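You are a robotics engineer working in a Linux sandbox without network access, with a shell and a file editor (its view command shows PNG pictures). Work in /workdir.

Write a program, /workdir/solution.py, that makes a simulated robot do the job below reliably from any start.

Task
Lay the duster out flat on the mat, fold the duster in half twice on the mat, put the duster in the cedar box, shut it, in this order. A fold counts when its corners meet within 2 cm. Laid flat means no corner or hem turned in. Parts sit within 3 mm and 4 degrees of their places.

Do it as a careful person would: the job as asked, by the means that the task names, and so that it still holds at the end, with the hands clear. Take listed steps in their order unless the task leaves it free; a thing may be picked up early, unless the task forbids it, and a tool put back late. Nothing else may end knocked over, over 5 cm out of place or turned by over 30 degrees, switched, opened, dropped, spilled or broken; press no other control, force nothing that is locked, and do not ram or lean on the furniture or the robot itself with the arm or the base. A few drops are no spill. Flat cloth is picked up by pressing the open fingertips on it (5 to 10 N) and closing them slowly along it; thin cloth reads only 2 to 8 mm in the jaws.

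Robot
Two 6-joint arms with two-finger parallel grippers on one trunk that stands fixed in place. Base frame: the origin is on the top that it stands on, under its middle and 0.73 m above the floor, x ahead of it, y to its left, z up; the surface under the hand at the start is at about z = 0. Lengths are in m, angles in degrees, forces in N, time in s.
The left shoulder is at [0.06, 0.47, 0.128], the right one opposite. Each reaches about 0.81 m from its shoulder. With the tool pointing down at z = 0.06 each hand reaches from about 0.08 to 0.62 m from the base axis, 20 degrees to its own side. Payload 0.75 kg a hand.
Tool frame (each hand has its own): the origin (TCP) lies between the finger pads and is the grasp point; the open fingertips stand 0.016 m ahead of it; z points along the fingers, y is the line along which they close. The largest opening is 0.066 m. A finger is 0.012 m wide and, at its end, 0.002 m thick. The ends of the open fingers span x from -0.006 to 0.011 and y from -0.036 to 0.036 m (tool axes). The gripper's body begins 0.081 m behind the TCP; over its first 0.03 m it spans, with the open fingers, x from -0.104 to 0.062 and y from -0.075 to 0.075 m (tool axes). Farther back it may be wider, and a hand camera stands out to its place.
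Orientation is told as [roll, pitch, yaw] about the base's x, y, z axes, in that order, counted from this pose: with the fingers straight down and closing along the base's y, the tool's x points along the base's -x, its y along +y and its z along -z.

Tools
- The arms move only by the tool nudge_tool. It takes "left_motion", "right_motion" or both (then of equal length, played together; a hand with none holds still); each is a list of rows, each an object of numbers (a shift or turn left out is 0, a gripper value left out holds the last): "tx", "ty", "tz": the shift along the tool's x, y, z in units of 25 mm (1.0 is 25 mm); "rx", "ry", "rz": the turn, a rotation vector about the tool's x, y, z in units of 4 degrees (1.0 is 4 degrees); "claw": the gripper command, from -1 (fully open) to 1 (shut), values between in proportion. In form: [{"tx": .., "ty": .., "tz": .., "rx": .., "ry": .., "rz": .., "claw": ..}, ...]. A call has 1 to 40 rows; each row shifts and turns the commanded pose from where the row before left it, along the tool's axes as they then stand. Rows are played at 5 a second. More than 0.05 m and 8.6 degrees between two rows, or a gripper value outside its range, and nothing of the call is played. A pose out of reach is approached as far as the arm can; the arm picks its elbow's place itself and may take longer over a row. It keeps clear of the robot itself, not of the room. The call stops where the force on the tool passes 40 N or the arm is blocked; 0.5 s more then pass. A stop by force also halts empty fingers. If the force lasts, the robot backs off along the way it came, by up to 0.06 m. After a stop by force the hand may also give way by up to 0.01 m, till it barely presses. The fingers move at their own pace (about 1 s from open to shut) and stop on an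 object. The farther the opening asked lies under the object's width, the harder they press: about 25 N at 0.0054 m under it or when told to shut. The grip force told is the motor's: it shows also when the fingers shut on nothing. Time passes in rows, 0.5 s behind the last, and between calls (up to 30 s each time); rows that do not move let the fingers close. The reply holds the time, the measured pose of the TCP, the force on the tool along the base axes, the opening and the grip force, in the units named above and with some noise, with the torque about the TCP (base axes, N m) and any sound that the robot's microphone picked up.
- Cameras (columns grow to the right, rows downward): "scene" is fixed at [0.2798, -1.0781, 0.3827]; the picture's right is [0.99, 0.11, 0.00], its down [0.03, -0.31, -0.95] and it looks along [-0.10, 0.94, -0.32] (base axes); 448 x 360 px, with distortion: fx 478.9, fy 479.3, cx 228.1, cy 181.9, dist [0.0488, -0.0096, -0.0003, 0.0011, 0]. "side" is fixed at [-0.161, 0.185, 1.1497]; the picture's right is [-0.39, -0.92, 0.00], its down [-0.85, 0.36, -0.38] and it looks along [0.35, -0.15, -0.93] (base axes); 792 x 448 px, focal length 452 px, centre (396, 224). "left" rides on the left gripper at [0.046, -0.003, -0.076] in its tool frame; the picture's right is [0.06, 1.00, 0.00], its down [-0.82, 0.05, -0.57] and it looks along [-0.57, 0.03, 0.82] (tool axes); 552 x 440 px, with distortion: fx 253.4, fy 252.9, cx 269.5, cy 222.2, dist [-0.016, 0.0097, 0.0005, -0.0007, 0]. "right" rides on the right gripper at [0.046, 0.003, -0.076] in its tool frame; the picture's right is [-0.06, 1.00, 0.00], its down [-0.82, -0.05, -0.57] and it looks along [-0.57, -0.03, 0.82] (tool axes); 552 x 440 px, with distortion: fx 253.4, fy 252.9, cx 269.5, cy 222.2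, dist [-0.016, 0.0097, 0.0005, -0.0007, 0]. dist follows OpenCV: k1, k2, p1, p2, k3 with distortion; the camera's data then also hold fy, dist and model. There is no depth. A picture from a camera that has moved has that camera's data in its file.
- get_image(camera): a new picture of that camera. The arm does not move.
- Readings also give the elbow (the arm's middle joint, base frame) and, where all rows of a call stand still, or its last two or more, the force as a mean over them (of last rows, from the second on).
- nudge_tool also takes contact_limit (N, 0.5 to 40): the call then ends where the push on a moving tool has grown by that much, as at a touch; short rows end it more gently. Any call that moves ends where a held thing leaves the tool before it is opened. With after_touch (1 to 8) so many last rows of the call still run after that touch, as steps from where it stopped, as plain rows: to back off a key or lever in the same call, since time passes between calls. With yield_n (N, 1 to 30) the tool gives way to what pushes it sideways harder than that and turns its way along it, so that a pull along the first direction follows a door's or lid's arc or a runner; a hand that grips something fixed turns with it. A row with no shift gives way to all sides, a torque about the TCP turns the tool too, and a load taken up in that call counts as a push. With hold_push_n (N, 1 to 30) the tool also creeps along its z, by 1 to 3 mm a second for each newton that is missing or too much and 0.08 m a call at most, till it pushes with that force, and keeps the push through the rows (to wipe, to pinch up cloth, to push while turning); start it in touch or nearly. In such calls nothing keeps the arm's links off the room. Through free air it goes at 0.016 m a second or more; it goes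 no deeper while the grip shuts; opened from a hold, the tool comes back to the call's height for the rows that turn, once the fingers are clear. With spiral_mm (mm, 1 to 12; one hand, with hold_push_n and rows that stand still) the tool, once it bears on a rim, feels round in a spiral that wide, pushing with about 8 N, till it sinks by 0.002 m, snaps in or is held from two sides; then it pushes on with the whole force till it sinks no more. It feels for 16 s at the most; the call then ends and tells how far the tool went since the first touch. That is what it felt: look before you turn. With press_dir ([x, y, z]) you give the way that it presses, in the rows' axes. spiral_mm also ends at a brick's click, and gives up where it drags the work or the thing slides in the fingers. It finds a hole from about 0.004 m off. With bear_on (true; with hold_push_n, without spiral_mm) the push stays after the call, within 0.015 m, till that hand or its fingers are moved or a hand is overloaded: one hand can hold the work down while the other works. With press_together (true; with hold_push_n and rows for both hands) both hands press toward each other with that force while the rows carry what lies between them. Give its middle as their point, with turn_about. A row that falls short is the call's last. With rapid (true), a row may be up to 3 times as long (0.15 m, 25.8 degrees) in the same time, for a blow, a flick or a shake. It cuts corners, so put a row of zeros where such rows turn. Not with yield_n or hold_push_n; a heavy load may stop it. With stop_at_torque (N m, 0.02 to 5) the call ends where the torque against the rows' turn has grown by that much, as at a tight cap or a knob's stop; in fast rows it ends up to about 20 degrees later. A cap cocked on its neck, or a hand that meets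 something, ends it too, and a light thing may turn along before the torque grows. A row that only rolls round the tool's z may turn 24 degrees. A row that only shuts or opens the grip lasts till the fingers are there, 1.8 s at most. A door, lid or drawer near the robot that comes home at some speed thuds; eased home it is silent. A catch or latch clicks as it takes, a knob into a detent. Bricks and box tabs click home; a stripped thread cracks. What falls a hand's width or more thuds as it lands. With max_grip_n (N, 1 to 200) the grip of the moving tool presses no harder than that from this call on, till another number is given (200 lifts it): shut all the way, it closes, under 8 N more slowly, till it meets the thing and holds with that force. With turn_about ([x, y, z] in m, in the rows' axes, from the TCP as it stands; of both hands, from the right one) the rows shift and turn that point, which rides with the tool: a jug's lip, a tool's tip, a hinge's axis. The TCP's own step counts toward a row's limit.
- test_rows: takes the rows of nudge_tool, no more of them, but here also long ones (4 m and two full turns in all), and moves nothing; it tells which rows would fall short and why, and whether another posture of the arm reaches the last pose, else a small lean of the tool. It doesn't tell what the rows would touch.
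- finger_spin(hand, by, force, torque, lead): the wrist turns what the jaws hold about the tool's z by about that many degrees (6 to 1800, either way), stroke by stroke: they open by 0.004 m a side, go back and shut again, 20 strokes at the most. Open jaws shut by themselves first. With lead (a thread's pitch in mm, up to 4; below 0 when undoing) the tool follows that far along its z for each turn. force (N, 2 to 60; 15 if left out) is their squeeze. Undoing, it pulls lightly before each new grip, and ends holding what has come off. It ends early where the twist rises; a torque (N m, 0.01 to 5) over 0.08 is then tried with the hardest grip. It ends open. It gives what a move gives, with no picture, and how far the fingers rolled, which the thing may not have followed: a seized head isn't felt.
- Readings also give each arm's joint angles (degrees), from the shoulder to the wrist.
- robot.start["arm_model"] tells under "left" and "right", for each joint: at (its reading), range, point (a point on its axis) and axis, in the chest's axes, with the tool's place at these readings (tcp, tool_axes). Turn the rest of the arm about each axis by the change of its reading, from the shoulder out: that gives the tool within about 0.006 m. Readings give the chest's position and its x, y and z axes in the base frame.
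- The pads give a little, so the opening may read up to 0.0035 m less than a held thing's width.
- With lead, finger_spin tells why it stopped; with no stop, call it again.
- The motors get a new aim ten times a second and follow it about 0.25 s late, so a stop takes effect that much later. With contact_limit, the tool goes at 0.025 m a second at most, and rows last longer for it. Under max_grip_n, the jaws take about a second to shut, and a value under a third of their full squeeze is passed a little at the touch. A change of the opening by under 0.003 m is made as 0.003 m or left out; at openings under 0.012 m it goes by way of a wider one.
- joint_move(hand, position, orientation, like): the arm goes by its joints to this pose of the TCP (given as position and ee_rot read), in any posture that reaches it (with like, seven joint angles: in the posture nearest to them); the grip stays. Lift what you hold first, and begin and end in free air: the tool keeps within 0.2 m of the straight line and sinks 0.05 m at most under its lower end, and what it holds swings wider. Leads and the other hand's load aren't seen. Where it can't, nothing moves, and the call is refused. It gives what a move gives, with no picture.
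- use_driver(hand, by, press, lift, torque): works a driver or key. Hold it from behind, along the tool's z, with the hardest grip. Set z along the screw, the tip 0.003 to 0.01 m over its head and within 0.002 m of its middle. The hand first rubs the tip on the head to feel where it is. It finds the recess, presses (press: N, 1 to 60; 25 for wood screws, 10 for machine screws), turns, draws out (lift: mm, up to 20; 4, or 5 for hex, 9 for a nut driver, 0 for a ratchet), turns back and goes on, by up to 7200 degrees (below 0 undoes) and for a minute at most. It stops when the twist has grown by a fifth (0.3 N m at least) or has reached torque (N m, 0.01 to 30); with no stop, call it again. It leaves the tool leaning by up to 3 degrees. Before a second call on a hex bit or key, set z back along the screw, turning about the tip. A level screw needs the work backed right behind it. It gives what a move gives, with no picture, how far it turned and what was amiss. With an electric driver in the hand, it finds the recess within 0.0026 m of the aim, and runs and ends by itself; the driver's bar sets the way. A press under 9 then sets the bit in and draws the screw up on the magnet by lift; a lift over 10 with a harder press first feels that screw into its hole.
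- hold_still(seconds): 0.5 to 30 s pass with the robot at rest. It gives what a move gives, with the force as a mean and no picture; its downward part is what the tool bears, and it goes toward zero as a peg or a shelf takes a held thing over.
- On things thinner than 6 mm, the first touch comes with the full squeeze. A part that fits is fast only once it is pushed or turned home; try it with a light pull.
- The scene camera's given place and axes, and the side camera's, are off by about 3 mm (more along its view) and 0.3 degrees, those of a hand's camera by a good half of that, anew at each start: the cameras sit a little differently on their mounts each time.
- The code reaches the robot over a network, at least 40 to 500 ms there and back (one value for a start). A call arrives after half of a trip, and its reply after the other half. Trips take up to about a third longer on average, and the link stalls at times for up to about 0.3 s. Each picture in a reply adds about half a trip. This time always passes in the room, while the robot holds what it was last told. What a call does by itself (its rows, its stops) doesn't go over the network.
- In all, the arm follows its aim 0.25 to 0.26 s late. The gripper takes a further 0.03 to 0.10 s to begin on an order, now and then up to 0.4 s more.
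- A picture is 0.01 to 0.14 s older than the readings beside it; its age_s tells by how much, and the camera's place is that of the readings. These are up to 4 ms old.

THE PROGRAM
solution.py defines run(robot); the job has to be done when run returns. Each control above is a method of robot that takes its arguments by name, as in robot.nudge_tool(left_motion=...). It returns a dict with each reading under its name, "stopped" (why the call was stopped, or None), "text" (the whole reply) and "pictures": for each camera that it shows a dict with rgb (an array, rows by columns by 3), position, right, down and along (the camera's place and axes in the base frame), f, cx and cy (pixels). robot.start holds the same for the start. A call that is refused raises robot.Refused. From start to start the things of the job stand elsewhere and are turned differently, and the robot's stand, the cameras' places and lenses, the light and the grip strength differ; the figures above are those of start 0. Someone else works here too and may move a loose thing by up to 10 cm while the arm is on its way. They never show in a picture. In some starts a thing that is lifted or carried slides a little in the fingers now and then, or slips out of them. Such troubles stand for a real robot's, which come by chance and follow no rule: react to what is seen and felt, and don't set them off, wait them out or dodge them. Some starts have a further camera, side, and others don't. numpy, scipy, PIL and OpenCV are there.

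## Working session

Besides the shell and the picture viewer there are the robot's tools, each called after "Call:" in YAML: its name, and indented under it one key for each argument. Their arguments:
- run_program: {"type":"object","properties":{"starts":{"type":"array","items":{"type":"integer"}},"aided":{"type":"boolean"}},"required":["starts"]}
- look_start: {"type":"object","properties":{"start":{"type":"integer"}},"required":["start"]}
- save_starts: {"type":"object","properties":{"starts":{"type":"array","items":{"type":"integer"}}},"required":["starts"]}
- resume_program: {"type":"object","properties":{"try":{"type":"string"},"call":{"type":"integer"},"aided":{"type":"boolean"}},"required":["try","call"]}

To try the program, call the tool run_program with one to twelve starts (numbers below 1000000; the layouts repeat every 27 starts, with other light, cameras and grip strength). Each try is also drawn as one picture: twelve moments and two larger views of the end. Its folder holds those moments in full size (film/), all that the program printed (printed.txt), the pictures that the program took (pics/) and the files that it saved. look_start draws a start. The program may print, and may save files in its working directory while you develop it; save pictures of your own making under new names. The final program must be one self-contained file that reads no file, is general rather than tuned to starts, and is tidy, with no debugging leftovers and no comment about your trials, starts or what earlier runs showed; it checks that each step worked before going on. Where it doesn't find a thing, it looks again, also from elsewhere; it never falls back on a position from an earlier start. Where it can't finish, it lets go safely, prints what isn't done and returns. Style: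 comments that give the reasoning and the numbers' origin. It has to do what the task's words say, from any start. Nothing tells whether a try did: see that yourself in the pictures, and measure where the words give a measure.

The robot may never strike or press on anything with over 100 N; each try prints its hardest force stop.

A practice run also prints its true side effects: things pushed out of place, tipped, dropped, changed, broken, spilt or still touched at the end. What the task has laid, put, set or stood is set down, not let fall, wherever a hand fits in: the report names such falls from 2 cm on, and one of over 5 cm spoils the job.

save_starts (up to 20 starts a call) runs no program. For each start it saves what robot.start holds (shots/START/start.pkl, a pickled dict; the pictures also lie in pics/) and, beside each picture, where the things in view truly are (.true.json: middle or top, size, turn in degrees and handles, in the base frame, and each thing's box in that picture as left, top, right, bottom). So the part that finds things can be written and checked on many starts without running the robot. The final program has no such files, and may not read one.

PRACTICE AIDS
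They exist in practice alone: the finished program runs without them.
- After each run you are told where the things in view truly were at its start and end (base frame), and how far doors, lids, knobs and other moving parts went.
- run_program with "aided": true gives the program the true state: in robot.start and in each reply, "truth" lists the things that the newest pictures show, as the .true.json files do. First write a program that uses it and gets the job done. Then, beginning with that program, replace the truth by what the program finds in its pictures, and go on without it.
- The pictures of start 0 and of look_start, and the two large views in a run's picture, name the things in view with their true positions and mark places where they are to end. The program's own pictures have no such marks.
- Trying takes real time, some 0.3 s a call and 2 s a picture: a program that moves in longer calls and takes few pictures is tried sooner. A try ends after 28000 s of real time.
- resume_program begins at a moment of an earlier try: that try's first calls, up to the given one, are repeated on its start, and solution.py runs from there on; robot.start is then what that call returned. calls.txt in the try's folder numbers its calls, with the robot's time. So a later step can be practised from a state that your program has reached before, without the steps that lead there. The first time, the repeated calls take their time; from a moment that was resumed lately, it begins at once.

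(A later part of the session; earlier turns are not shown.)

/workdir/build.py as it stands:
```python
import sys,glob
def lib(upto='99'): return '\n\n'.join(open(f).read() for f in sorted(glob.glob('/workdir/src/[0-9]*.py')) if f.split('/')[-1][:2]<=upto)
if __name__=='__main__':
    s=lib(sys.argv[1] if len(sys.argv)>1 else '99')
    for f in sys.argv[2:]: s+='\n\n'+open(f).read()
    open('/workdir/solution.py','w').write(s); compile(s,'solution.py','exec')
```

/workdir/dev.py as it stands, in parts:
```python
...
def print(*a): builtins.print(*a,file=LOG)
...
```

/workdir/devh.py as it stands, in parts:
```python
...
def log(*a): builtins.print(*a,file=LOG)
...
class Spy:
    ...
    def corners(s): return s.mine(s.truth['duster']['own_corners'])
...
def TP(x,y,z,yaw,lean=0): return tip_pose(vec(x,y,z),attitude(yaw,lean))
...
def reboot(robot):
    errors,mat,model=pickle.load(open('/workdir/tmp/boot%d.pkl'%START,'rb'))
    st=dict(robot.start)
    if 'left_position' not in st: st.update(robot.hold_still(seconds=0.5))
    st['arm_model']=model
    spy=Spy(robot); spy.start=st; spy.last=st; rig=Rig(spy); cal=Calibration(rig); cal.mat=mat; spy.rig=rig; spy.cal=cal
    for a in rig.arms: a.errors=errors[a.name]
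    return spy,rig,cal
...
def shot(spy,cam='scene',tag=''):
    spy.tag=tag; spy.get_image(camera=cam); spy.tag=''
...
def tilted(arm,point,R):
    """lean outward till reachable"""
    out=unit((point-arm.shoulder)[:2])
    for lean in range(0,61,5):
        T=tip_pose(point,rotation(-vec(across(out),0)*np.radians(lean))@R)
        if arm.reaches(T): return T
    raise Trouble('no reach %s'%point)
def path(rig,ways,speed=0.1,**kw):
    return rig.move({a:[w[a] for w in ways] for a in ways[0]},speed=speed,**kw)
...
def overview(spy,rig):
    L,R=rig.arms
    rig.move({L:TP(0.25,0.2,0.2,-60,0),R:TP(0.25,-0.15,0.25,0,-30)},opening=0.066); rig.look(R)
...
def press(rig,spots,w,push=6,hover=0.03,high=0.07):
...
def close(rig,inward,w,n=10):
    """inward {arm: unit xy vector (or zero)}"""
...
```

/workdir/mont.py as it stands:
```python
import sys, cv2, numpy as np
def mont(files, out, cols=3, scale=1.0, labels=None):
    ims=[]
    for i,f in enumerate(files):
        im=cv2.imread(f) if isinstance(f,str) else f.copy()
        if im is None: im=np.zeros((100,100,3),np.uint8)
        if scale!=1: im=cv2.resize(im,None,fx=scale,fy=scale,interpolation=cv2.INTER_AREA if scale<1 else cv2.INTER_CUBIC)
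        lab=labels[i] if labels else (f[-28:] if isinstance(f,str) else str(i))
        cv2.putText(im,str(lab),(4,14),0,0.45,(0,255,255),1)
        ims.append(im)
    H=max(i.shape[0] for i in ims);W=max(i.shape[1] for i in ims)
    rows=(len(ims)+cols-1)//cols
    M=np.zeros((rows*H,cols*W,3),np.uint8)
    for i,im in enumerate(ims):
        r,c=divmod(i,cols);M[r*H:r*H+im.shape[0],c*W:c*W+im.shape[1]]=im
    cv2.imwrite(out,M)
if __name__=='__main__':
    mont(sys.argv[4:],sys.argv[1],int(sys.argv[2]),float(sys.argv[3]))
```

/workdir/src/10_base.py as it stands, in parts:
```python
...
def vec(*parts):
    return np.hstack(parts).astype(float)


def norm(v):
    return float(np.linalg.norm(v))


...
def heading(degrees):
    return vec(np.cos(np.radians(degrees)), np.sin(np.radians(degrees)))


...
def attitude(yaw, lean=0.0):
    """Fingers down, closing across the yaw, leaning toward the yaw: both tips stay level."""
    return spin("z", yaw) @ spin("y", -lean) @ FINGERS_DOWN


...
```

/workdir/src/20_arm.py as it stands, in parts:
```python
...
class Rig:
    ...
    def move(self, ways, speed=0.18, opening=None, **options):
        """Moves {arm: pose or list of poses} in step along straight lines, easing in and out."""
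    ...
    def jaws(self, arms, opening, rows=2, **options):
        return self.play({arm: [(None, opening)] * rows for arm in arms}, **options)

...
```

```bash
cd /workdir && cat src/30_view.py src/40_mat.py
```

```text
# ---------------------------------------------------------------- pictures

def sample(image, pixels):
    """The image's values at an array of (column, row) places; NaN outside of it."""
    flat = pixels.reshape(-1, 2).astype(np.float32)
    count = len(flat)
    flat = np.vstack([flat, np.zeros((-count % 1000, 2), np.float32)]).reshape(-1, 1000, 2)
    values = cv2.remap(image, flat, None, cv2.INTER_LINEAR, borderValue=(np.nan,) * 3)
    return values.reshape(-1, *image.shape[2:])[:count].reshape(pixels.shape[:-1] + image.shape[2:])


def disc(radius):
    return cv2.getStructuringElement(cv2.MORPH_ELLIPSE, (2 * radius + 1,) * 2)


def grow(mask, radius):
    return cv2.dilate(mask.astype(np.uint8), disc(radius)) > 0


def shrink(mask, radius):
    return ~grow(~mask, radius)


def blur(image, sigma):
    return cv2.GaussianBlur(image.astype(np.float32), (0, 0), sigma)


class View:
    """A picture with its camera's true pose."""

    def __init__(self, picture, arm=None):
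        self.rgb = blur(picture["rgb"], 0.7)
        self.focal = vec(picture["f"], picture.get("fy", picture["f"]))
        self.middle = vec(picture["cx"], picture["cy"])
        self.distortion = vec(picture.get("dist", np.zeros(5)))
        left, _, right = np.linalg.svd(np.array([picture[k] for k in ("right", "down", "along")]).T)
        self.told = self.pose = pose_of(picture["position"], left @ right)
        self.arm = arm
        if arm is not None:
            self.angles = arm.angles
            self.pose = arm.camera_pose(self.angles, self.told)

    def project(self, points, pose=None):
        pose = self.pose if pose is None else pose
        q = (points - pose[:3, 3]) @ pose[:3, :3]
        x, y = (q[..., i] / np.maximum(q[..., 2], 1e-3) for i in (0, 1))
        r2 = np.minimum(x * x + y * y, 3.0)     # the lens model holds within the picture only
        k1, k2, p1, p2, k3 = self.distortion
        k = 1 + r2 * (k1 + r2 * (k2 + r2 * k3))
        bent = np.stack([x * k + 2 * p1 * x * y + p2 * (r2 + 2 * x * x),
                         y * k + 2 * p2 * x * y + p1 * (r2 + 2 * y * y)], -1)
        pixels = np.clip(bent * self.focal + self.middle, -1e4, 1e4)
        return np.where(q[..., 2:] > 1e-3, pixels, -1e4)

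    def rays(self, pixels):
        """Directions in the camera's own axes."""
        K = np.array([[self.focal[0], 0, self.middle[0]], [0, self.focal[1], self.middle[1]], [0, 0, 1]])
        flat = cv2.undistortPoints(np.asarray(pixels, float).reshape(-1, 1, 2), K, self.distortion)
        return np.c_[flat.reshape(-1, 2), np.ones(len(flat))]

    def on_level(self, pixels, height=0.0):
        return hit_level(self.pose, self.rays(pixels), height)


def hit_level(pose, rays, height=0.0):
    """Where a camera's rays meet the level at this height."""
    rays = rays @ pose[:3, :3].T
    return pose[:3, 3] + rays * ((height - pose[2, 3]) / np.minimum(rays[:, 2:], -1e-3))


class Chart:
    """A square map of the bench seen from above: rows run along x and columns along y."""

    def __init__(self, middle, size, cell):
        self.cell = cell
        self.origin = np.asarray(middle[:2], float) - size / 2
        steps = np.arange(round(size / cell) + 1) * cell
        self.places = self.origin + np.stack(np.meshgrid(steps, steps, indexing="ij"), -1)

    def draw(self, view, image, height=0.0, pose=None):
        points = np.dstack([self.places, np.full(self.places.shape[:2], height)])
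        return sample(image.astype(np.float32), view.project(points, pose))

    def at(self, layer, places):
        return sample(layer.astype(np.float32), ((places - self.origin) / self.cell)[..., ::-1])
# ---------------------------------------------------------------- the mat as a yardstick

# The cutting mat is 0.40 m square, with light lines every 40 mm and a dark rim 8 mm wide.
MAT_SIZE = 0.40
MAT_LINES = np.arange(-4, 5) * 0.04
MAT_RIM = MAT_SIZE / 2 - 0.004


def mat_marks():
    """Points on the lines, clear of their crossings: place, normal, and +1 if light, -1 if dark."""
    along = vec(np.add.outer(MAT_LINES[:-1], [0.012, 0.028]).ravel(), -0.172, 0.172)
    marks = [(np.roll([offset, spot], axis), np.roll([1, 0], axis), 1 if abs(offset) < MAT_RIM else -1)
             for axis in (0, 1) for offset in vec(MAT_LINES, -MAT_RIM, MAT_RIM) for spot in along]
    places, normals, signs = (np.array(column, float) for column in zip(*marks))
    return np.pad(places, ((0, 0), (0, 1))), np.pad(normals, ((0, 0), (0, 1))), signs


def grey_shades(view):
    """Log brightness, without the black fingers and the warm-coloured cloth and wood."""
    rgb = blur(view.rgb, 1.2)
    brightest = rgb.max(2)
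    black = brightest < 0.27 * np.percentile(brightest, 80)
    warm = rgb[..., 0] - rgb[..., 2] > 0.35 * brightest
    return np.where(grow(black | warm, 1), np.nan, np.log(view.rgb.mean(2) + 4)).astype(np.float32)


def grid_attitude(view, shades):
    """The camera's true attitude and the grid's yaw, from lines that must cross at right angles."""
    lines = cv2.createLineSegmentDetector(scale=1.0, quant=0.7).detect(view.rgb.mean(2).astype(np.uint8))[0]
    if lines is None:
        return None
    ends = lines.reshape(-1, 2, 2)
    lengths = np.linalg.norm(ends[:, 0] - ends[:, 1], axis=1)
    clear = np.where(grow(np.isnan(shades), 3), np.nan, 0).astype(np.float32)
    steep = (view.rays(ends.mean(1)) @ view.pose[:3, :3].T)[:, 2] < -0.5
    keep = (lengths > 10) & np.isfinite(sample(clear, ends.mean(1))) & steep
    if keep.sum() < 20:
        return None
    planes = np.cross(view.rays(ends[keep, 0]), view.rays(ends[keep, 1])) @ view.pose[:3, :3].T
    best = (0.0, None, None)
    for tilt in np.radians(np.mgrid[-10:10.1:0.5, -10:10.1:0.5].reshape(2, -1).T):
        turn = rotation(vec(tilt, 0))
        level = planes @ turn.T
        fourfold = np.exp(4j * np.arctan2(level[:, 1], level[:, 0]))
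        mean = np.sum(lengths[keep] * fourfold)
        for width in (0.4, 0.1):
            agree = lengths[keep] / (1 + (np.angle(fourfold / mean) / width) ** 2)
            mean = np.sum(agree * fourfold)
        if agree.sum() > best[0]:
            best = (agree.sum(), turn @ view.pose[:3, :3], np.degrees(np.angle(mean)) / 4)
    return best[1:]


def rough_mat_fit(view, shades, mat=None):
    """The camera's pose over the mat to some millimetres, by sliding the grid over a top view."""
    found = grid_attitude(view, shades)
    if found is None:
        return None
    R, yaw = found
    if mat is not None:
        yaw = bearing(mat[:3, 0]) + wrap(yaw - bearing(mat[:3, 0]), 90)
    # The hand is turned about its fingertips, which the readings place well.
    tcp = view.arm.pose[:3, 3]
    camera = pose_of(tcp + R @ view.pose[:3, :3].T @ (view.pose[:3, 3] - tcp), R)
    camera = pose_of(np.zeros(3), spin("z", -yaw)) @ camera
    chart = Chart(camera[:3, 3], 1.3, 0.002)
    top = chart.draw(view, shades, pose=camera)
    places, normals, signs = mat_marks()
    score = 0
    for axis in (0, 1):
        for sign, reach, most in ((1, 3, 0.08), (-1, 4, 0.3)):
            ridge = np.minimum(*(sign * (top - np.roll(top, by, axis)) for by in (reach, -reach)))
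            ridge = blur(np.clip(np.nan_to_num(ridge), 0, most), 2.0)
            comb = np.zeros((201, 201), np.float32)
            cells = np.round(places[(normals[:, axis] > 0) & (signs == sign), :2] / chart.cell).astype(int)
            comb[tuple(cells.T + 100)] = 1
            score = score + cv2.filter2D(ridge - blur(ridge, 10), -1, comb, borderType=cv2.BORDER_CONSTANT)
    if mat is not None:
        expected = spin("z", -yaw)[:2, :2] @ mat[:2, 3]
        score = np.where(np.linalg.norm(chart.places - expected, axis=2) < 0.07, score, -1)
    middle = chart.places[np.unravel_index(np.argmax(score), score.shape)]
    return shifted(camera, -vec(middle, 0))


def fine_mat_fit(view, shades, camera, reaches=(0.012, 0.008, 0.004, 0.003)):
    """Fits the camera's pose over the mat to the lines; gives it and its covariance, or None."""
    places, normals, signs = mat_marks()
    beside = np.where(signs > 0, 0.005, 0.008)[:, None, None] * normals[:, None]
    for reach in reaches:
        offsets = np.arange(-reach, reach + 1e-6, 0.0005)
        probes = places[:, None] + normals[:, None] * offsets[:, None]
        on, before, behind = (sample(shades, view.project(probes + k * beside, camera)) for k in (0, -1, 1))
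        ridge = np.minimum((on - before) * signs[:, None], (on - behind) * signs[:, None])
        whole = np.isfinite(ridge).all(1)
        ridge = cv2.GaussianBlur(np.nan_to_num(ridge), (5, 1), 0)
        peak, height = ridge.argmax(1), ridge.max(1)
        seen = whole & (height > np.where(signs > 0, 0.03, 0.12)) & (peak > 0) & (peak < len(offsets) - 1)
        if min(np.sum(seen & (normals[:, axis] > 0)) for axis in (0, 1)) < 15:
            return None
        near_peak = np.abs(np.arange(len(offsets)) - peak[:, None]) < 8
        weights = (np.clip(ridge - 0.6 * height[:, None], 0, None) * near_peak)[seen]
        found = places[seen] + normals[seen] * (weights @ offsets / weights.sum(1))[:, None]
        rays = view.rays(view.project(found, camera))
        # 0.4 pixels, as they fall on the mat.
        distance = np.linalg.norm(places[seen] - camera[:3, 3], axis=1)
        spread = 0.4 * distance ** 2 / camera[2, 3] / view.focal[0] + 0.0002

        def misses(change):
            hits = hit_level(camera @ pose_of(change[:3], rotation(change[3:])), rays)
            return ((hits - places[seen]) * normals[seen]).sum(1) / spread

        fit = least_squares(misses, np.zeros(6), loss="soft_l1")
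        camera = camera @ pose_of(fit.x[:3], rotation(fit.x[3:]))
    # A grid that is one line off loses a rim; a bad fit leaves most marks off their lines.
    rim_shown = whole & (signs < 0)
    if np.median(np.abs(fit.fun)) > 0.4 or np.sum(seen & (signs < 0)) < max(8, 0.6 * rim_shown.sum()):
        return None
    return camera, np.linalg.inv(fit.jac.T @ fit.jac)


class Calibration:
    """Finds the mat and the arms' errors together, from the hand cameras' views of its grid."""

    def __init__(self, rig):
        self.rig = rig
        self.mat = None
        self.sights = []

    def count(self, arm):
        return sum(view.arm is arm for view, _, _ in self.sights)

    def add(self, view):
        shades = grey_shades(view)
        fit = None
        if self.count(view.arm) >= 3:
            fit = fine_mat_fit(view, shades, inverse(self.mat) @ view.pose)
        if fit is None:
            camera = rough_mat_fit(view, shades, self.mat)
            fit = camera is not None and fine_mat_fit(view, shades, camera)
        if not fit:
            return False
        camera, covariance = fit
        if self.mat is None:
            rough = view.pose @ inverse(camera)
            self.mat = pose_of(vec(rough[:2, 3], 0), spin("z", bearing(rough[:3, 0])))
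        # Play in the gears adds about 0.4 mm and 0.07 degrees that no fixed offset explains.
        covariance = covariance + np.diag(vec([0.0004] * 3, np.radians([0.07] * 3)) ** 2)
        self.sights.append((view, camera, np.linalg.cholesky(np.linalg.inv(covariance)).T))
        self.solve()
        view.pose = view.arm.camera_pose(view.angles, view.told)
        return True

    def solve(self):
        arms = self.rig.arms

        def unpack(x):
            errors = dict(zip(arms, x[3:].reshape(2, -1) * ERROR_SPREAD))
            return pose_of(vec(x[:2] * 0.01, 0), spin("z", x[2])), errors

        def misses(x):
            mat, errors = unpack(x)
            parts = [x[3:]]
            for view, camera, weight in self.sights:
                miss = inverse(mat @ camera) @ view.arm.camera_pose(view.angles, view.told, errors[view.arm])
                parts.append(weight @ vec(miss[:3, 3], rotvec_of(miss[:3, :3])))
            return np.concatenate(parts)

        guess = vec(self.mat[:2, 3] / 0.01, bearing(self.mat[:3, 0]), *(arm.errors / ERROR_SPREAD for arm in arms))
        fit = least_squares(misses, guess, loss="soft_l1", f_scale=2.5, max_nfev=8)
        self.mat, errors = unpack(fit.x)
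        for arm in arms:
            arm.errors = errors[arm]
        self.misses = np.abs(fit.fun[len(guess) - 3:]).reshape(-1, 6).max(1)
```

```bash
cd /workdir && cat devh.py exp.py; cat last.sh prof.sh crop.py show.sh off.py
```

```text
import os, pickle, builtins, time
np.set_printoptions(precision=4,suppress=True,linewidth=200)
LOG=open('log.txt','a',buffering=1)
def log(*a): builtins.print(*a,file=LOG)
START=int(os.getcwd().split('start')[-1].split('_')[0])
class Spy:
    """wraps the robot: logs every call and keeps pictures"""
    def __init__(s,robot): s.r=robot; s.start=robot.start; s.Refused=robot.Refused; s.n=0; s.calls=0; s.truth={t['name']:t for t in robot.start.get('truth',[])}; s.last=robot.start; s.rig=None; s.cal=None; s.tag=''
    def __getattr__(s,name):
        def call(**kw):
            r=getattr(s.r,name)(**kw); s.calls+=1
            for t in r.get('truth',[]): s.truth[t['name']]=t
            if name=='get_image':
                s.n+=1
                pickle.dump(dict(cam=kw['camera'],pic=r['pictures'][kw['camera']],read={k:v for k,v in s.last.items() if k not in('pictures','truth')},truth=dict(s.truth),tag=s.tag,
                    errors={a.name:a.errors for a in s.rig.arms},mat=s.cal.mat if s.cal else None),open('look%03d.pkl'%s.n,'wb'))
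                d=s.truth.get('duster'); log(' #%d look %d %s'%(s.calls,s.n,kw['camera']),s.tag,(d['own_corners'],d['lies_open'],d['top_z']) if d else '')
            elif 'left_position' in r:
                s.last=r
                for h in('left','right'):
                    if h+'_motion' in kw or kw.get('hand')==h:
                        log(' #%d t%.1f'%(s.calls,r['t']),h[0],len(kw.get(h+'_motion',[])),r[h+'_position'],r[h+'_ee_rot'],'F',r.get(h+'_mean force',r[h+'_ft_force']),'w',r[h+'_width'],r[h+'_finger_force'],{k:v for k,v in kw.items() if 'motion' not in k} or '',(r['stopped'] or '')[:110],[l[:150] for l in r['text'].split('\n') if 'short' in l or 'sound' in l or 'heard' in l] or '')
            return r
        return call
    def mine(s,P):
        return (np.asarray(P,float)-[0.158,-0.131,0])@(spin('z',wrap(bearing(s.cal.mat[:3,0]),90))).T+s.cal.mat[:3,3]
    def corners(s): return s.mine(s.truth['duster']['own_corners'])
    def centre(s): return s.mine(s.truth['duster']['centre'])
def TP(x,y,z,yaw,lean=0): return tip_pose(vec(x,y,z),attitude(yaw,lean))
def boot(robot):
    spy=Spy(robot); rig=Rig(spy); cal=Calibration(rig); spy.rig=rig; spy.cal=cal; L,R=rig.left,rig.right
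    for T in [TP(0.24,-0.22,0.24,20,-25),TP(0.20,-0.16,0.2,110,-10),TP(0.27,-0.12,0.08,60,10),TP(0.2,-0.2,0.1,-20,0),TP(0.2,-0.3,0.16,50,20)]:
        rig.move({R:T}); log('cal',cal.add(rig.look(R)))
    rig.move({R:TP(0.3,-0.36,0.2,20,-15),L:TP(0.3,0.2,0.24,-90,-10)})
    for T in [None,TP(0.18,0.18,0.2,-80,15),TP(0.22,0.02,0.12,-140,0),TP(0.2,0.0,0.08,-70,15),TP(0.22,0.02,0.13,0,-10)]:
        if T is not None: rig.move({L:T})
        log('cal',cal.add(rig.look(L)))
    log('misses',cal.misses,'mat',cal.mat[:2,3]); 
    for a in rig.arms: log(a.name,np.round(np.degrees(a.errors[:6]),1),np.round(a.errors[6:12]*1000,1))
    rig.move({L:TP(0.3,0.25,0.2,-60,0)})
    pickle.dump(({a.name:a.errors for a in rig.arms},cal.mat,robot.start['arm_model']),open('/workdir/tmp/boot%d.pkl'%START,'wb'))
    return spy,rig,cal
def reboot(robot):
    errors,mat,model=pickle.load(open('/workdir/tmp/boot%d.pkl'%START,'rb'))
    st=dict(robot.start)
    if 'left_position' not in st: st.update(robot.hold_still(seconds=0.5))
    st['arm_model']=model
    spy=Spy(robot); spy.start=st; spy.last=st; rig=Rig(spy); cal=Calibration(rig); cal.mat=mat; spy.rig=rig; spy.cal=cal
    for a in rig.arms: a.errors=errors[a.name]
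    return spy,rig,cal
def roll_of(arm): return np.degrees(np.arcsin(arm.pose[2,1]))
def tip_at(arm,xy,z,R): return tip_pose(vec(xy[:2],z),R)
def pinch(rig,spots,w=0.06,push=7,n=10,hover=0.025,grip=None,depth=None,high=0.07,wait=3):
    """spots {arm:(xy,R)}"""
    T=lambda a,z: tip_pose(vec(spots[a][0][:2],z),spots[a][1])
    rig.move({a:[tilted(a,vec(spots[a][0][:2],max(high,0.6*a.tip[2])),spots[a][1]),T(a,hover)] for a in spots},opening=w); rig.settle({a:T(a,hover) for a in spots},tries=1,within=0.002)
    rig.move({a:shifted(a.aim,-UP*(a.tip[2]+(depth or 0.002))) for a in spots},speed=0.04)
    pre={a:(a.tip-vec(spots[a][0][:2],0),roll_of(a),a.force[2]) for a in spots}
    kw=dict(max_grip_n=grip) if grip else {}
    if depth is None: kw['hold_push_n']=push
    st=rig.play({a:[(None,w)]*wait+[(None,x) for x in np.linspace(w,0,n+1)[1:]]+[(None,0)]*2 for a in spots},**kw)
    for _ in range(3):
        if st: st=rig.play({a:[(None,x) for x in np.linspace(a.width,0,2+int(a.width/w*n))[1:]]+[(None,0)]*2 for a in spots},**kw)
    for a in spots: log('PINCH',a.name,'w',w,'push',push,'depth',depth,'touch',np.round(pre[a][0]*1000,1),round(pre[a][1],2),'Fz',pre[a][2],'shut',np.round((a.tip-vec(spots[a][0][:2],0))*1000,1),round(roll_of(a),2),'Fz',a.force[2],'width',a.width)
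def lift(rig,arms,h=0.04):
    rig.move({a:tilted(a,tip_of(a.aim)+UP*h,a.aim[:3,:3]) for a in arms},speed=0.06); log('LIFT width',[a.width for a in arms]); return all(a.width>0.0008 for a in arms)
def shot(spy,cam='scene',tag=''):
    spy.tag=tag; spy.get_image(camera=cam); spy.tag=''
def spread(rig,arms,w=0.05,push=4,n=6):
    rig.move({a:shifted(a.aim,-UP*(a.tip[2]-0.001)) for a in arms},speed=0.04)
    rig.play({a:[(None,0)]*2+[(None,x) for x in np.linspace(0.006,w,n)]+[(None,w)]*2 for a in arms},hold_push_n=push)
    log('SPREAD',[(np.round(a.tip*1000,1),a.force[2]) for a in arms])
def park(spy,rig):
    L,R=rig.arms
    rig.move({a:tilted(a,tip_of(a.aim)+UP*0.06*(a.tip[2]<0.1),a.aim[:3,:3]) for a in rig.arms})
    rig.move({L:TP(0.25,0.2,0.2,-60,0),R:TP(0.28,-0.17,0.25,0,-20)},opening=0.066); rig.look(R)
def tilted(arm,point,R):
    """lean outward till reachable"""
    out=unit((point-arm.shoulder)[:2])
    for lean in range(0,61,5):
        T=tip_pose(point,rotation(-vec(across(out),0)*np.radians(lean))@R)
        if arm.reaches(T): return T
    raise Trouble('no reach %s'%point)
def path(rig,ways,speed=0.1,**kw):
    return rig.move({a:[w[a] for w in ways] for a in ways[0]},speed=speed,**kw)
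def stretch(rig,spots,by=0.025,push=4,w=0.0,n=8):
    """spots {arm:(xy,R,dir)}"""
    T=lambda a,z: tip_pose(vec(spots[a][0][:2],z),spots[a][1])
    rig.move({a:[tilted(a,vec(spots[a][0][:2],max(0.07,0.6*a.tip[2])),spots[a][1]),T(a,0.025)] for a in spots},opening=w); rig.settle({a:T(a,0.025) for a in spots},tries=1,within=0.002)
    rig.move({a:shifted(a.aim,-UP*(a.tip[2]+0.0)) for a in spots},speed=0.04)
    t0={a:a.tip for a in spots}
    rig.play({a:[(None,None)]*2+[(shifted(a.aim,vec(spots[a][2],0)*by*(i+1)/n),None) for i in range(n)] for a in spots},hold_push_n=push)
    for a in spots: log('STRETCH',a.name,np.round(t0[a]*1000,1),np.round((a.tip-t0[a])*1000,1),a.force)
    rig.move({a:tilted(a,tip_of(a.aim)+UP*0.06,a.aim[:3,:3]) for a in spots})
def overview(spy,rig):
    L,R=rig.arms
    rig.move({L:TP(0.25,0.2,0.2,-60,0),R:TP(0.25,-0.15,0.25,0,-30)},opening=0.066); rig.look(R)
def test(spy,arm,poses):
    try: rows=arm.rows([(p,None) for p in poses])[0]
    except Trouble: return 'ik'
    r=spy.r.test_rows(**{arm.name+'_motion':rows})
    return r['text']
def press(rig,spots,w,push=6,hover=0.03,high=0.07):
    T=lambda a,z: tip_pose(vec(spots[a][0][:2],z),spots[a][1])
    rig.move({a:[tilted(a,vec(spots[a][0][:2],max(high,0.6*a.tip[2])),spots[a][1]),T(a,hover)] for a in spots},opening=w); rig.settle({a:T(a,hover) for a in spots},tries=1,within=0.002)
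    rig.play({a:[(shifted(a.aim,-UP*(a.tip[2]-0.014)*k),None) for k in (0.4,0.8,1)]+[(None,None)]*3 for a in spots})
    f0={a:a.force[2] for a in spots}
    corner={a:0.001+0.008*np.sqrt(1-spots[a][1][2,2]**2) for a in spots}
    rig.play({a:[(shifted(a.aim,vec((spots[a][0][:2]-a.tip[:2])*0.8,-(a.tip[2]-corner[a]+0.0005))*k),None) for k in (0.6,1)]+[(None,None)]*3 for a in spots})
    for i in range(6):
        log('PRESS',[(np.round((a.tip-vec(spots[a][0][:2],0))*1000,1).tolist(),round(float(a.force[2]-f0[a]),1),round(float(roll_of(a)),1)) for a in spots])
        todo={a:[(shifted(a.aim,-UP*np.clip((push-a.force[2]+f0[a])/3000,0,0.002)),None)]+[(None,None)]*3 for a in spots if push-a.force[2]+f0[a]>1.5}
        if not todo: break
        rig.play({a:todo.get(a,[(None,None)]*4) for a in spots})
def close(rig,inward,w,n=10):
    """inward {arm: unit xy vector (or zero)}"""
    aims={a:a.aim for a in inward}
    for _ in range(5):
        now=min(w,max(a.width for a in inward)); ws=list(np.linspace(now,0,2+int(now/w*(n-1)))[1:])+[0,0]
        st=rig.play({a:[(shifted(aims[a],vec(inward[a],0)*(w-max(x-0.003,0.003))/2),x) for x in ws] for a in inward})
        if not st: break
    log('CLOSE',[(np.round(a.tip*1000,1).tolist(),float(a.force[2]),a.width,round(float(roll_of(a)),1)) for a in inward])
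def run(robot):
    spy,rig,cal=reboot(robot); L,R=rig.left,rig.right
    shot(spy); c=spy.corners()
    pL=c[2][:2]+[0.011,-0.028]; pR=c[1][:2]+[0.011,0.028]
    press(rig,{L:(pL,attitude(0,12)),R:(pR,attitude(0,12))},0.044); close(rig,{L:vec(0,-1),R:vec(0,1)},0.044); pL=L.tip; pR=R.tip; assert min(L.width,R.width)>0.001; rig.look(L); rig.look(R)
    def both(x,z,lean): return {L:tilted(L,vec(x,pL[1],z+0.004),attitude(0,lean)),R:tilted(R,vec(x,pR[1],z),attitude(0,lean))}
    xe=(c[0][0]+c[3][0])/2
    path(rig,[both(0.12,0.04,10),both(0.16,0.08,0),both(0.22,0.10,-15)],speed=0.1); shot(spy)
    path(rig,[both(xe-0.08,0.07,-30),both(xe-0.035,0.03,-35)],speed=0.08); shot(spy)
    rig.jaws([L,R],0.044,5); shot(spy)
    path(rig,[both(xe-0.012,0.04,-30)],speed=0.08); shot(spy)
    path(rig,[both(xe-0.03,0.1,0)],speed=0.08)
    overview(spy,rig)
#!/bin/bash
d=$(ls -d runs/* | tail -1); echo $d; grep -E "${4:-^[A-Z]|look|stopped|short}" $d/log.txt | cut -c1-200; ./show.sh $d ${1:-5} ${2:-0.7} ${3:-.}
#!/bin/bash
d=$(ls -d runs/* | tail -1); echo $d; grep -E "^[A-Z]|look|stopped|short" $d/log.txt | cut -c1-170
python3 - $d ${1:-4} <<'P'
import sys,glob,cv2
from mont import mont
f=[x for x in sorted(glob.glob(sys.argv[1]+'/pics/*png')) if '/000_' not in x]
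mont([cv2.resize(cv2.imread(x)[130:270,160:360],None,fx=1.9,fy=1.9,interpolation=cv2.INTER_CUBIC) if 'scene' in x else cv2.imread(x)[20:314,100:478] for x in f],'tmp/a.png',int(sys.argv[2]))
P
import sys,cv2
from mont import mont
x0,y0,x1,y1=map(int,sys.argv[1].split(',')); sc=float(sys.argv[2]); cols=int(sys.argv[3])
mont([cv2.imread(f)[y0:y1,x0:x1] for f in sys.argv[4:]],'tmp/a.png',cols,sc,[f[-14:] for f in sys.argv[4:]])
#!/bin/bash
# show.sh RUNDIR [cols] [scale] [filter]
d=$1; python3 mont.py tmp/a.png ${2:-4} ${3:-0.85} $(ls $d/pics/*.png | grep -v '/000_' | grep -E "${4:-.}")
# offline access to the library
import build, pickle, glob, sys, time, warnings, json
exec(build.lib(),globals())
np.set_printoptions(precision=4,suppress=True,linewidth=180)
class FakeRobot:
    def __init__(s,start): s.start=start
```

```bash
cd /workdir && cat >> devh.py <<'E'
def gaps(spy):
    c=spy.corners(); d=lambda i,j: np.round((c[i]-c[j])*1000).tolist()
    log('GAPS 0-1',d(0,1),'3-2',d(3,2),'0-3',d(0,3),'1-2',d(1,2),'top',spy.truth['duster']['top_z'])
E
cat > exp.py <<'E'
def run(robot):
    spy,rig,cal=reboot(robot); L,R=rig.left,rig.right
    shot(spy); c=spy.corners()
    pL=(c[2][:2]+c[3][:2])/2+[0,-0.02]; pR=(c[1][:2]+c[0][:2])/2+[0,0.02]
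    press(rig,{L:(pL,attitude(-90,0)),R:(pR,attitude(90,0))},0.044); close(rig,{L:vec(0,0),R:vec(0,0)},0.044); assert min(L.width,R.width)>0.001; shot(spy)
    def both(x,z): return {L:tilted(L,vec(x,pL[1],z+0.002),attitude(-90,0)),R:tilted(R,vec(x,pR[1],z),attitude(90,0))}
    path(rig,[both(0.21,0.06),both(0.13,0.155)],speed=0.1); shot(spy)
    path(rig,[both(0.16,0.115),both(0.20,0.095)],speed=0.12); shot(spy)
    path(rig,[both(0.25,0.06),both(0.30,0.012)],speed=0.12); shot(spy)
    rig.jaws([L,R],0.03,4); shot(spy)
    path(rig,[both(0.305,0.06)],speed=0.08); shot(spy)
    overview(spy,rig); gaps(spy)
E
python3 build.py 40 devh.py exp.py
```

```text
(no output)
```

Call:
resume_program:
  try: "016_start0"
  call: 98
  aided: true

```text
start 0: the program ran to its end; ended at 227 s after 20 calls; force stops 0; side effects: none; picture: runs/026_start0/film.png
truly, at the start (base frame, m): duster middle [0.336, -0.489, 0.015], its own corners [[0.339, -0.611, 0.025], [0.289, -0.561, 0.018], [0.284, -0.347, 0.003], [0.419, -0.525, 0.023]], 36% lying open; mat top [0.158, -0.131, 0.0], turned 90.0 degrees; duster box top [0.288, 0.204, 0.017], turned -180.0 degrees; cedar lid middle [0.04, 0.225, 0.027], turned -79.0 degrees; cedar box middle [0.288, 0.204, 0.035], turned -90.0 degrees; cedar box job board middle [0.183, 0.204, 0.006], turned -90.0 degrees
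truly, at the end (base frame, m): duster middle [0.248, -0.137, 0.003], its own corners [[0.189, -0.275, 0.001], [0.177, -0.269, 0.004], [0.182, 0.002, 0.011], [0.19, -0.002, 0.002]], 51% lying open; mat top [0.158, -0.131, 0.0], turned 90.0 degrees; duster box top [0.288, 0.204, 0.017], turned -180.0 degrees; cedar lid middle [0.04, 0.225, 0.027], turned -79.0 degrees; cedar box middle [0.288, 0.204, 0.035], turned -90.0 degrees; cedar box job board middle [0.183, 0.204, 0.006], turned -90.0 degrees
```

```bash
cd /workdir && ./prof.sh 4
```

```text
runs/026_start0
 #1 look 1 scene  ([[0.362, -0.275, 0.009], [0.09, -0.271, 0.001], [0.094, 0.0, 0.007], [0.362, -0.006, 0.001]], 0.99, 0.01)
PRESS [([0.8, -0.9, 3.0], 5.0, 0.5), ([0.2, 0.6, 1.0], 0.6, 0.0)]
PRESS [([0.8, -0.9, 3.0], 5.4, 0.5), ([0.2, 0.6, 0.6], 5.8, -0.1)]
CLOSE [([224.5, -22.6, 2.8], 7.26, 0.0026, 0.1), ([225.2, -249.4, 0.8], 11.18, 0.0023, -0.3)]
 #8 look 2 scene  ([[0.344, -0.276, 0.008], [0.11, -0.273, 0.001], [0.111, 0.002, 0.006], [0.345, -0.006, 0.001]], 0.86, 0.018)
 #10 look 3 scene  ([[0.144, -0.279, 0.035], [0.124, -0.274, 0.033], [0.127, -0.002, 0.023], [0.135, -0.01, 0.024]], 0.07, 0.17)
 #12 look 4 scene  ([[0.179, -0.276, 0.001], [0.16, -0.27, 0.001], [0.136, -0.014, 0.001], [0.17, -0.004, 0.001]], 0.24, 0.115)
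 #14 look 5 scene  ([[0.189, -0.275, 0.001], [0.177, -0.269, 0.004], [0.182, 0.003, 0.009], [0.19, -0.002, 0.001]], 0.47, 0.032)
 #16 look 6 scene  ([[0.189, -0.275, 0.001], [0.177, -0.269, 0.004], [0.182, 0.002, 0.011], [0.19, -0.002, 0.002]], 0.51, 0.018)
 #18 look 7 scene  ([[0.189, -0.275, 0.001], [0.177, -0.269, 0.004], [0.182, 0.002, 0.011], [0.19, -0.002, 0.002]], 0.51, 0.018)
 #20 look 8 right  ([[0.189, -0.275, 0.001], [0.177, -0.269, 0.004], [0.182, 0.002, 0.011], [0.19, -0.002, 0.002]], 0.51, 0.018)
GAPS 0-1 [12.0, -6.0, -3.0] 3-2 [8.0, -4.0, -9.0] 0-3 [-0.0, -273.0, -1.0] 1-2 [-4.0, -271.0, -7.0] top 0.018
```

View /workdir/tmp/a.png

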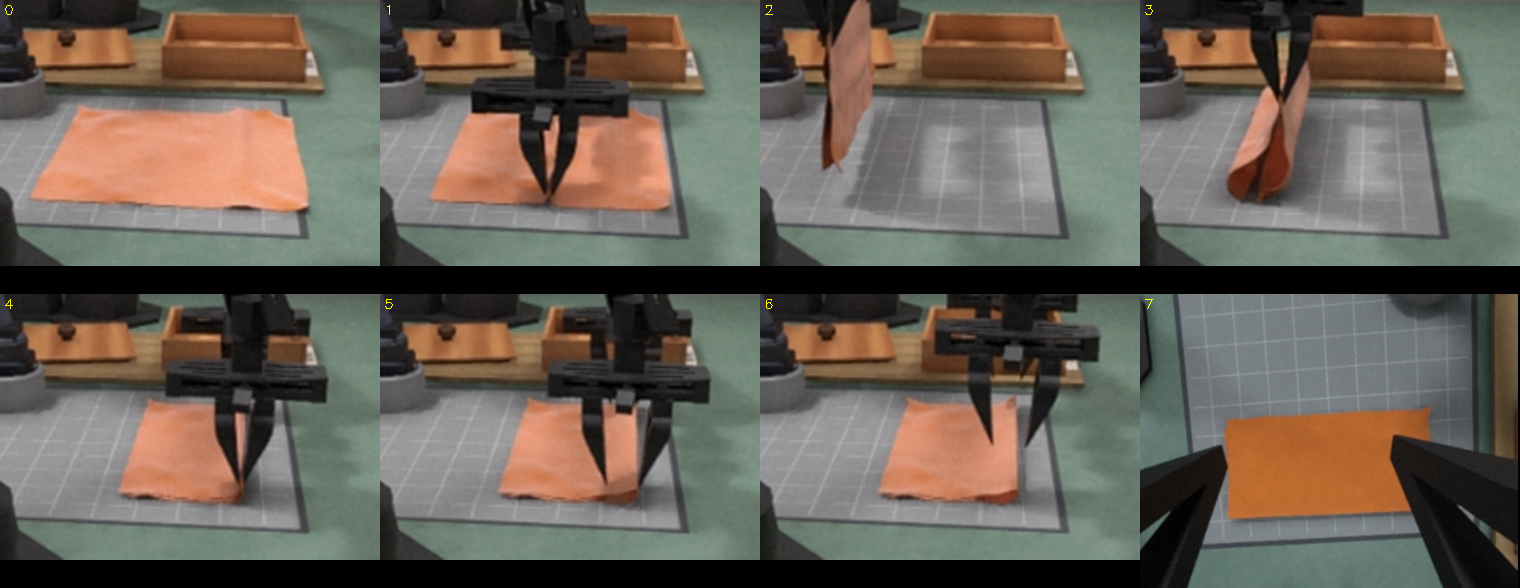

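```bash
cd /workdir && tail -3 runs/026_start0/calls.txt | cut -c1-150; cat > exp.py <<'E'
def run(robot):
    spy,rig,cal=reboot(robot); L,R=rig.left,rig.right
    shot(spy); c=spy.corners()
    p=vec(c[:,0].mean()+0.062,c[:,1].mean())
    press(rig,{R:(p,attitude(0,0))},0.05); close(rig,{R:vec(0,0)},0.05); assert R.width>0.001; shot(spy); shot(spy,'left')
    def one(y,z): return {R:tilted(R,vec(p[0],y,z),attitude(0,0))}
    path(rig,[one(p[1],0.05)],speed=0.1); shot(spy)
    path(rig,[one(p[1]-0.01,0.07),one(p[1]-0.09,0.16)],speed=0.1); shot(spy)
    path(rig,[one(p[1]-0.06,0.115),one(p[1]-0.02,0.095)],speed=0.12); shot(spy)
    path(rig,[one(p[1]+0.03,0.06),one(p[1]+0.09,0.012)],speed=0.12); shot(spy)
    rig.jaws([R],0.035,4); shot(spy)
    path(rig,[one(p[1]+0.095,0.06)],speed=0.08); shot(spy)
    overview(spy,rig); gaps(spy)
E
python3 build.py 40 devh.py exp.py
```

```text
116 222.5 s get_image
117 226.1 s nudge_tool
118 226.3 s get_image
```

Call:
resume_program:
  try: "026_start0"
  call: 118
  aided: true

```text
start 0: the program ran to its end; ended at 258 s after 24 calls; force stops 0; side effects: none; picture: runs/027_start0/film.png
truly, at the start (base frame, m): duster middle [0.336, -0.489, 0.015], its own corners [[0.339, -0.611, 0.025], [0.289, -0.561, 0.018], [0.284, -0.347, 0.003], [0.419, -0.525, 0.023]], 36% lying open; mat top [0.158, -0.131, 0.0], turned 90.0 degrees; duster box top [0.288, 0.204, 0.017], turned -180.0 degrees; cedar lid middle [0.04, 0.225, 0.027], turned -79.0 degrees; cedar box middle [0.288, 0.204, 0.035], turned -90.0 degrees; cedar box job board middle [0.183, 0.204, 0.006], turned -90.0 degrees
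truly, at the end (base frame, m): duster middle [0.232, -0.099, 0.008], its own corners [[0.161, -0.163, 0.002], [0.167, -0.16, 0.008], [0.14, -0.111, 0.006], [0.171, -0.158, 0.001]], 29% lying open; mat top [0.158, -0.131, 0.0], turned 90.0 degrees; duster box top [0.288, 0.204, 0.017], turned -180.0 degrees; cedar lid middle [0.04, 0.225, 0.027], turned -79.0 degrees; cedar box middle [0.288, 0.204, 0.035], turned -90.0 degrees; cedar box job board middle [0.183, 0.204, 0.006], turned -90.0 degrees
```

```bash
cd /workdir && ./prof.sh 4
```

```text
runs/027_start0
 #1 look 1 scene  ([[0.189, -0.275, 0.001], [0.177, -0.269, 0.004], [0.182, 0.002, 0.011], [0.19, -0.002, 0.002]], 0.51, 0.018)
PRESS [([0.1, 1.3, 1.1], 2.0, -0.1)]
PRESS [([0.3, 1.6, 0.9], 6.7, -0.0)]
 #7 t239.7 r 11 [0.2486, -0.1334, 0.0166] [-0.1, -1.3, -1.7] F [0.85, 1.53, 9.32] w 0.0057 0.1  stopped in row 8 (right hand): the held thing left the tool; the commanded
CLOSE [([245.0, -131.5, 0.9], 10.47, 0.0026, 0.7)]
 #9 look 2 scene  ([[0.165, -0.245, 0.001], [0.157, -0.232, 0.002], [0.148, -0.049, 0.008], [0.166, -0.029, 0.004]], 0.45, 0.04)
 #10 look 3 left  ([[0.165, -0.245, 0.001], [0.157, -0.232, 0.002], [0.148, -0.049, 0.008], [0.166, -0.029, 0.004]], 0.45, 0.04)
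 #12 look 4 scene  ([[0.163, -0.241, 0.001], [0.156, -0.228, 0.005], [0.133, -0.085, 0.007], [0.149, -0.057, 0.004]], 0.4, 0.077)
 #14 look 5 scene  ([[0.161, -0.253, 0.051], [0.166, -0.262, 0.059], [0.15, -0.2, 0.079], [0.166, -0.232, 0.049]], 0.13, 0.181)
 #16 look 6 scene  ([[0.18, -0.219, 0.001], [0.177, -0.223, 0.008], [0.155, -0.135, 0.014], [0.178, -0.196, 0.002]], 0.19, 0.12)
 #18 look 7 scene  ([[0.162, -0.162, 0.002], [0.169, -0.157, 0.007], [0.141, -0.111, 0.008], [0.172, -0.157, 0.001]], 0.27, 0.044)
 #20 look 8 scene  ([[0.161, -0.163, 0.002], [0.167, -0.16, 0.008], [0.14, -0.111, 0.006], [0.171, -0.158, 0.001]], 0.29, 0.029)
 #22 look 9 scene  ([[0.161, -0.163, 0.002], [0.167, -0.16, 0.008], [0.14, -0.111, 0.006], [0.171, -0.158, 0.001]], 0.29, 0.029)
 #24 look 10 right  ([[0.161, -0.163, 0.002], [0.167, -0.16, 0.008], [0.14, -0.111, 0.006], [0.171, -0.158, 0.001]], 0.29, 0.029)
GAPS 0-1 [-6.0, -3.0, -6.0] 3-2 [31.0, -47.0, -5.0] 0-3 [-10.0, -5.0, 1.0] 1-2 [27.0, -49.0, 2.0] top 0.029
```

View /workdir/tmp/a.png

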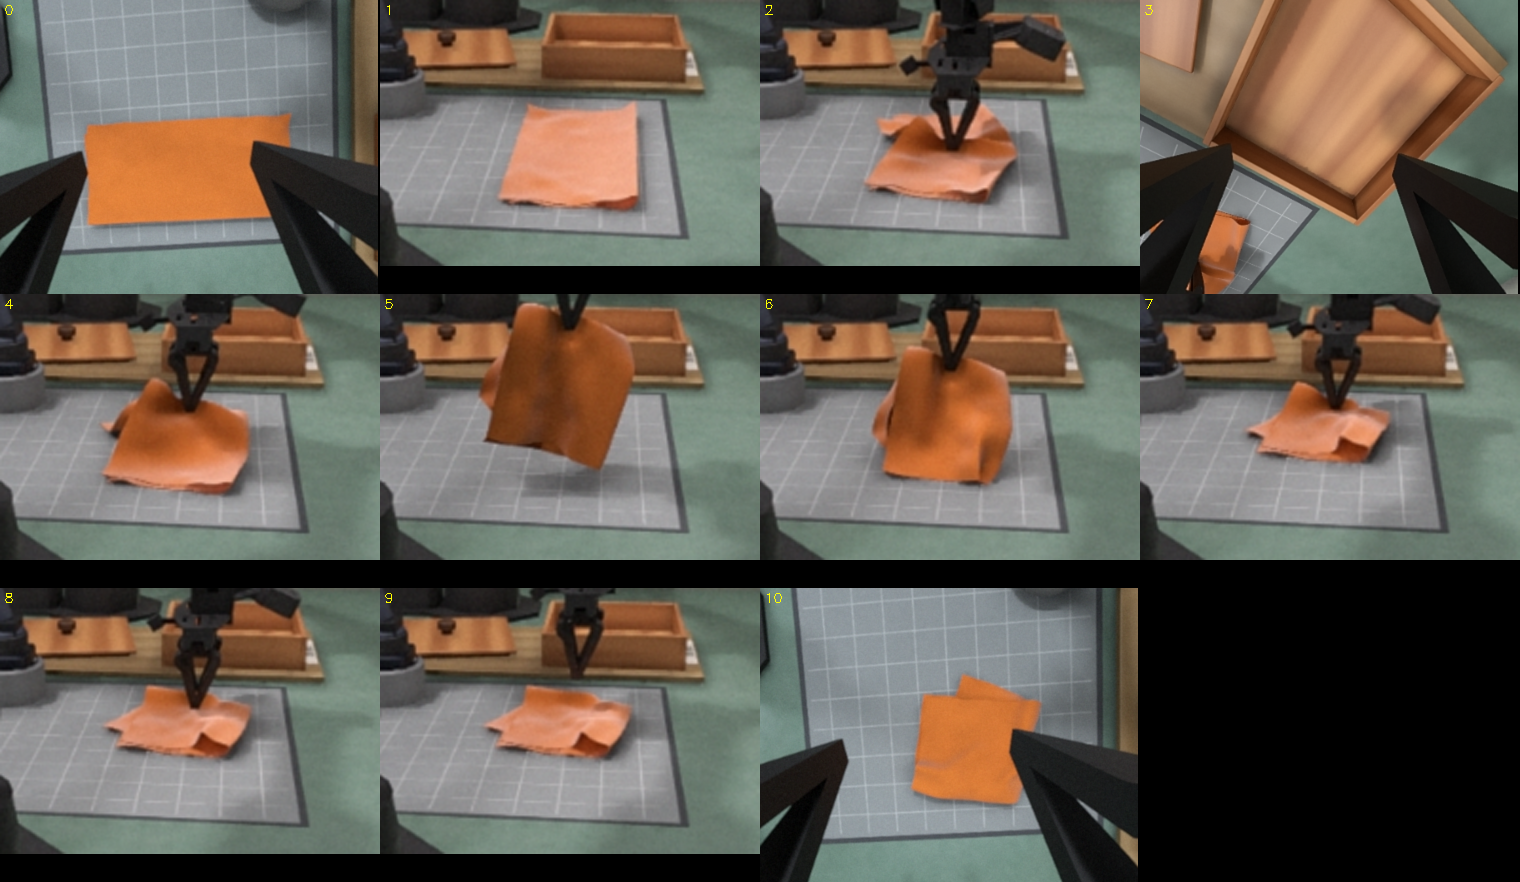

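```bash
cd /workdir && python3 - <<'P'
import pickle
e,m,model=pickle.load(open('tmp/boot0.pkl','rb'))
print(model['left']['range'])
P
cat >> devh.py <<'E'
def pair(rig,c,z,ang,half,lean=0):
    L,R=rig.arms; u=heading(ang)
    return {L:tilted(L,vec(c+half*u,z+0.002),attitude(ang+180,lean)),R:tilted(R,vec(c-half*u,z),attitude(ang,lean))}
def layover(spy,rig,end,ang,half,d,lean=0,speed=0.12,shots=True):
    path(rig,[pair(rig,end-d*0.14,0.115,ang,half,lean),pair(rig,end-d*0.10,0.095,ang,half,lean)],speed=speed)
    if shots: shot(spy)
    path(rig,[pair(rig,end-d*0.05,0.06,ang,half,lean),pair(rig,end,0.012,ang,half,lean)],speed=speed)
    rig.jaws(rig.arms,0.03,4)
    if shots: shot(spy)
    path(rig,[pair(rig,end+d*0.005,0.06,ang,half+0.01,lean)],speed=0.08)
E
cat > exp.py <<'E'
def run(robot):
    spy,rig,cal=reboot(robot); L,R=rig.left,rig.right
    shot(spy); c=spy.corners()
    pL=(c[2][:2]+c[3][:2])/2+[0,-0.022]; pR=(c[1][:2]+c[0][:2])/2+[0,0.022]
    press(rig,{L:(pL,attitude(-90,0)),R:(pR,attitude(90,0))},0.044); close(rig,{L:vec(0,0),R:vec(0,0)},0.044); assert min(L.width,R.width)>0.001
    c0=(pL+pR)/2; half=norm(pL-pR)/2; end=vec(0.222,-0.17); d=vec(0,-1); st=end-d*0.17
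    path(rig,[pair(rig,c0,0.08,90,half),pair(rig,c0,0.155,95,half)]+[pair(rig,c0+(st-c0)*k,0.16,95+85*k,half) for k in np.linspace(0,1,7)[1:]],speed=0.12); shot(spy)
    layover(spy,rig,end,180,half,d)
    rig.move({L:TP(0.2,0.1,0.2,-60,0),R:TP(0.3,-0.25,0.2,90,0)},opening=0.066); shot(spy); gaps(spy)
    c=spy.corners(); hem=c[:,1].mean(); c0=vec(c[:,0].mean(),hem-0.064); half=0.046
    press(rig,{L:(c0+[0,half],attitude(-90,38)),R:(c0-[0,half],attitude(90,38))},0.048); close(rig,{L:vec(0,0),R:vec(0,0)},0.048); shot(spy); assert min(L.width,R.width)>0.001
    end=vec(0.31,c0[1]); d=vec(1,0); st=end-d*0.17
    path(rig,[pair(rig,c0,0.06,90,half,38),pair(rig,st,0.155,90,half,38)],speed=0.1); shot(spy)
    layover(spy,rig,end,90,half,d,38)
    overview(spy,rig); gaps(spy)
E
python3 build.py 40 devh.py exp.py
```

```text
[[-175.0, 175.0], [-104.0, 70.0], [0.0, 0.0], [2.0, 178.0], [-175.0, 175.0], [-105.0, 126.0], [-175.0, 175.0]]
```

Call:
resume_program:
  try: "016_start0"
  call: 98
  aided: true

```text
start 0: the program ran to its end; ended at 270 s after 36 calls; force stops 0; side effects: none; picture: runs/028_start0/film.png
truly, at the start (base frame, m): duster middle [0.336, -0.489, 0.015], its own corners [[0.339, -0.611, 0.025], [0.289, -0.561, 0.018], [0.284, -0.347, 0.003], [0.419, -0.525, 0.023]], 36% lying open; mat top [0.158, -0.131, 0.0], turned 90.0 degrees; duster box top [0.288, 0.204, 0.017], turned -180.0 degrees; cedar lid middle [0.04, 0.225, 0.027], turned -79.0 degrees; cedar box middle [0.288, 0.204, 0.035], turned -90.0 degrees; cedar box job board middle [0.183, 0.204, 0.006], turned -90.0 degrees
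truly, at the end (base frame, m): duster middle [0.256, -0.124, 0.006], its own corners [[0.203, -0.058, 0.001], [0.193, -0.071, 0.002], [0.193, -0.058, 0.001], [0.189, -0.056, 0.002]], 27% lying open; mat top [0.158, -0.131, 0.0], turned 90.0 degrees; duster box top [0.288, 0.204, 0.017], turned -180.0 degrees; cedar lid middle [0.04, 0.225, 0.027], turned -79.0 degrees; cedar box middle [0.288, 0.204, 0.035], turned -90.0 degrees; cedar box job board middle [0.183, 0.204, 0.006], turned -90.0 degrees
```

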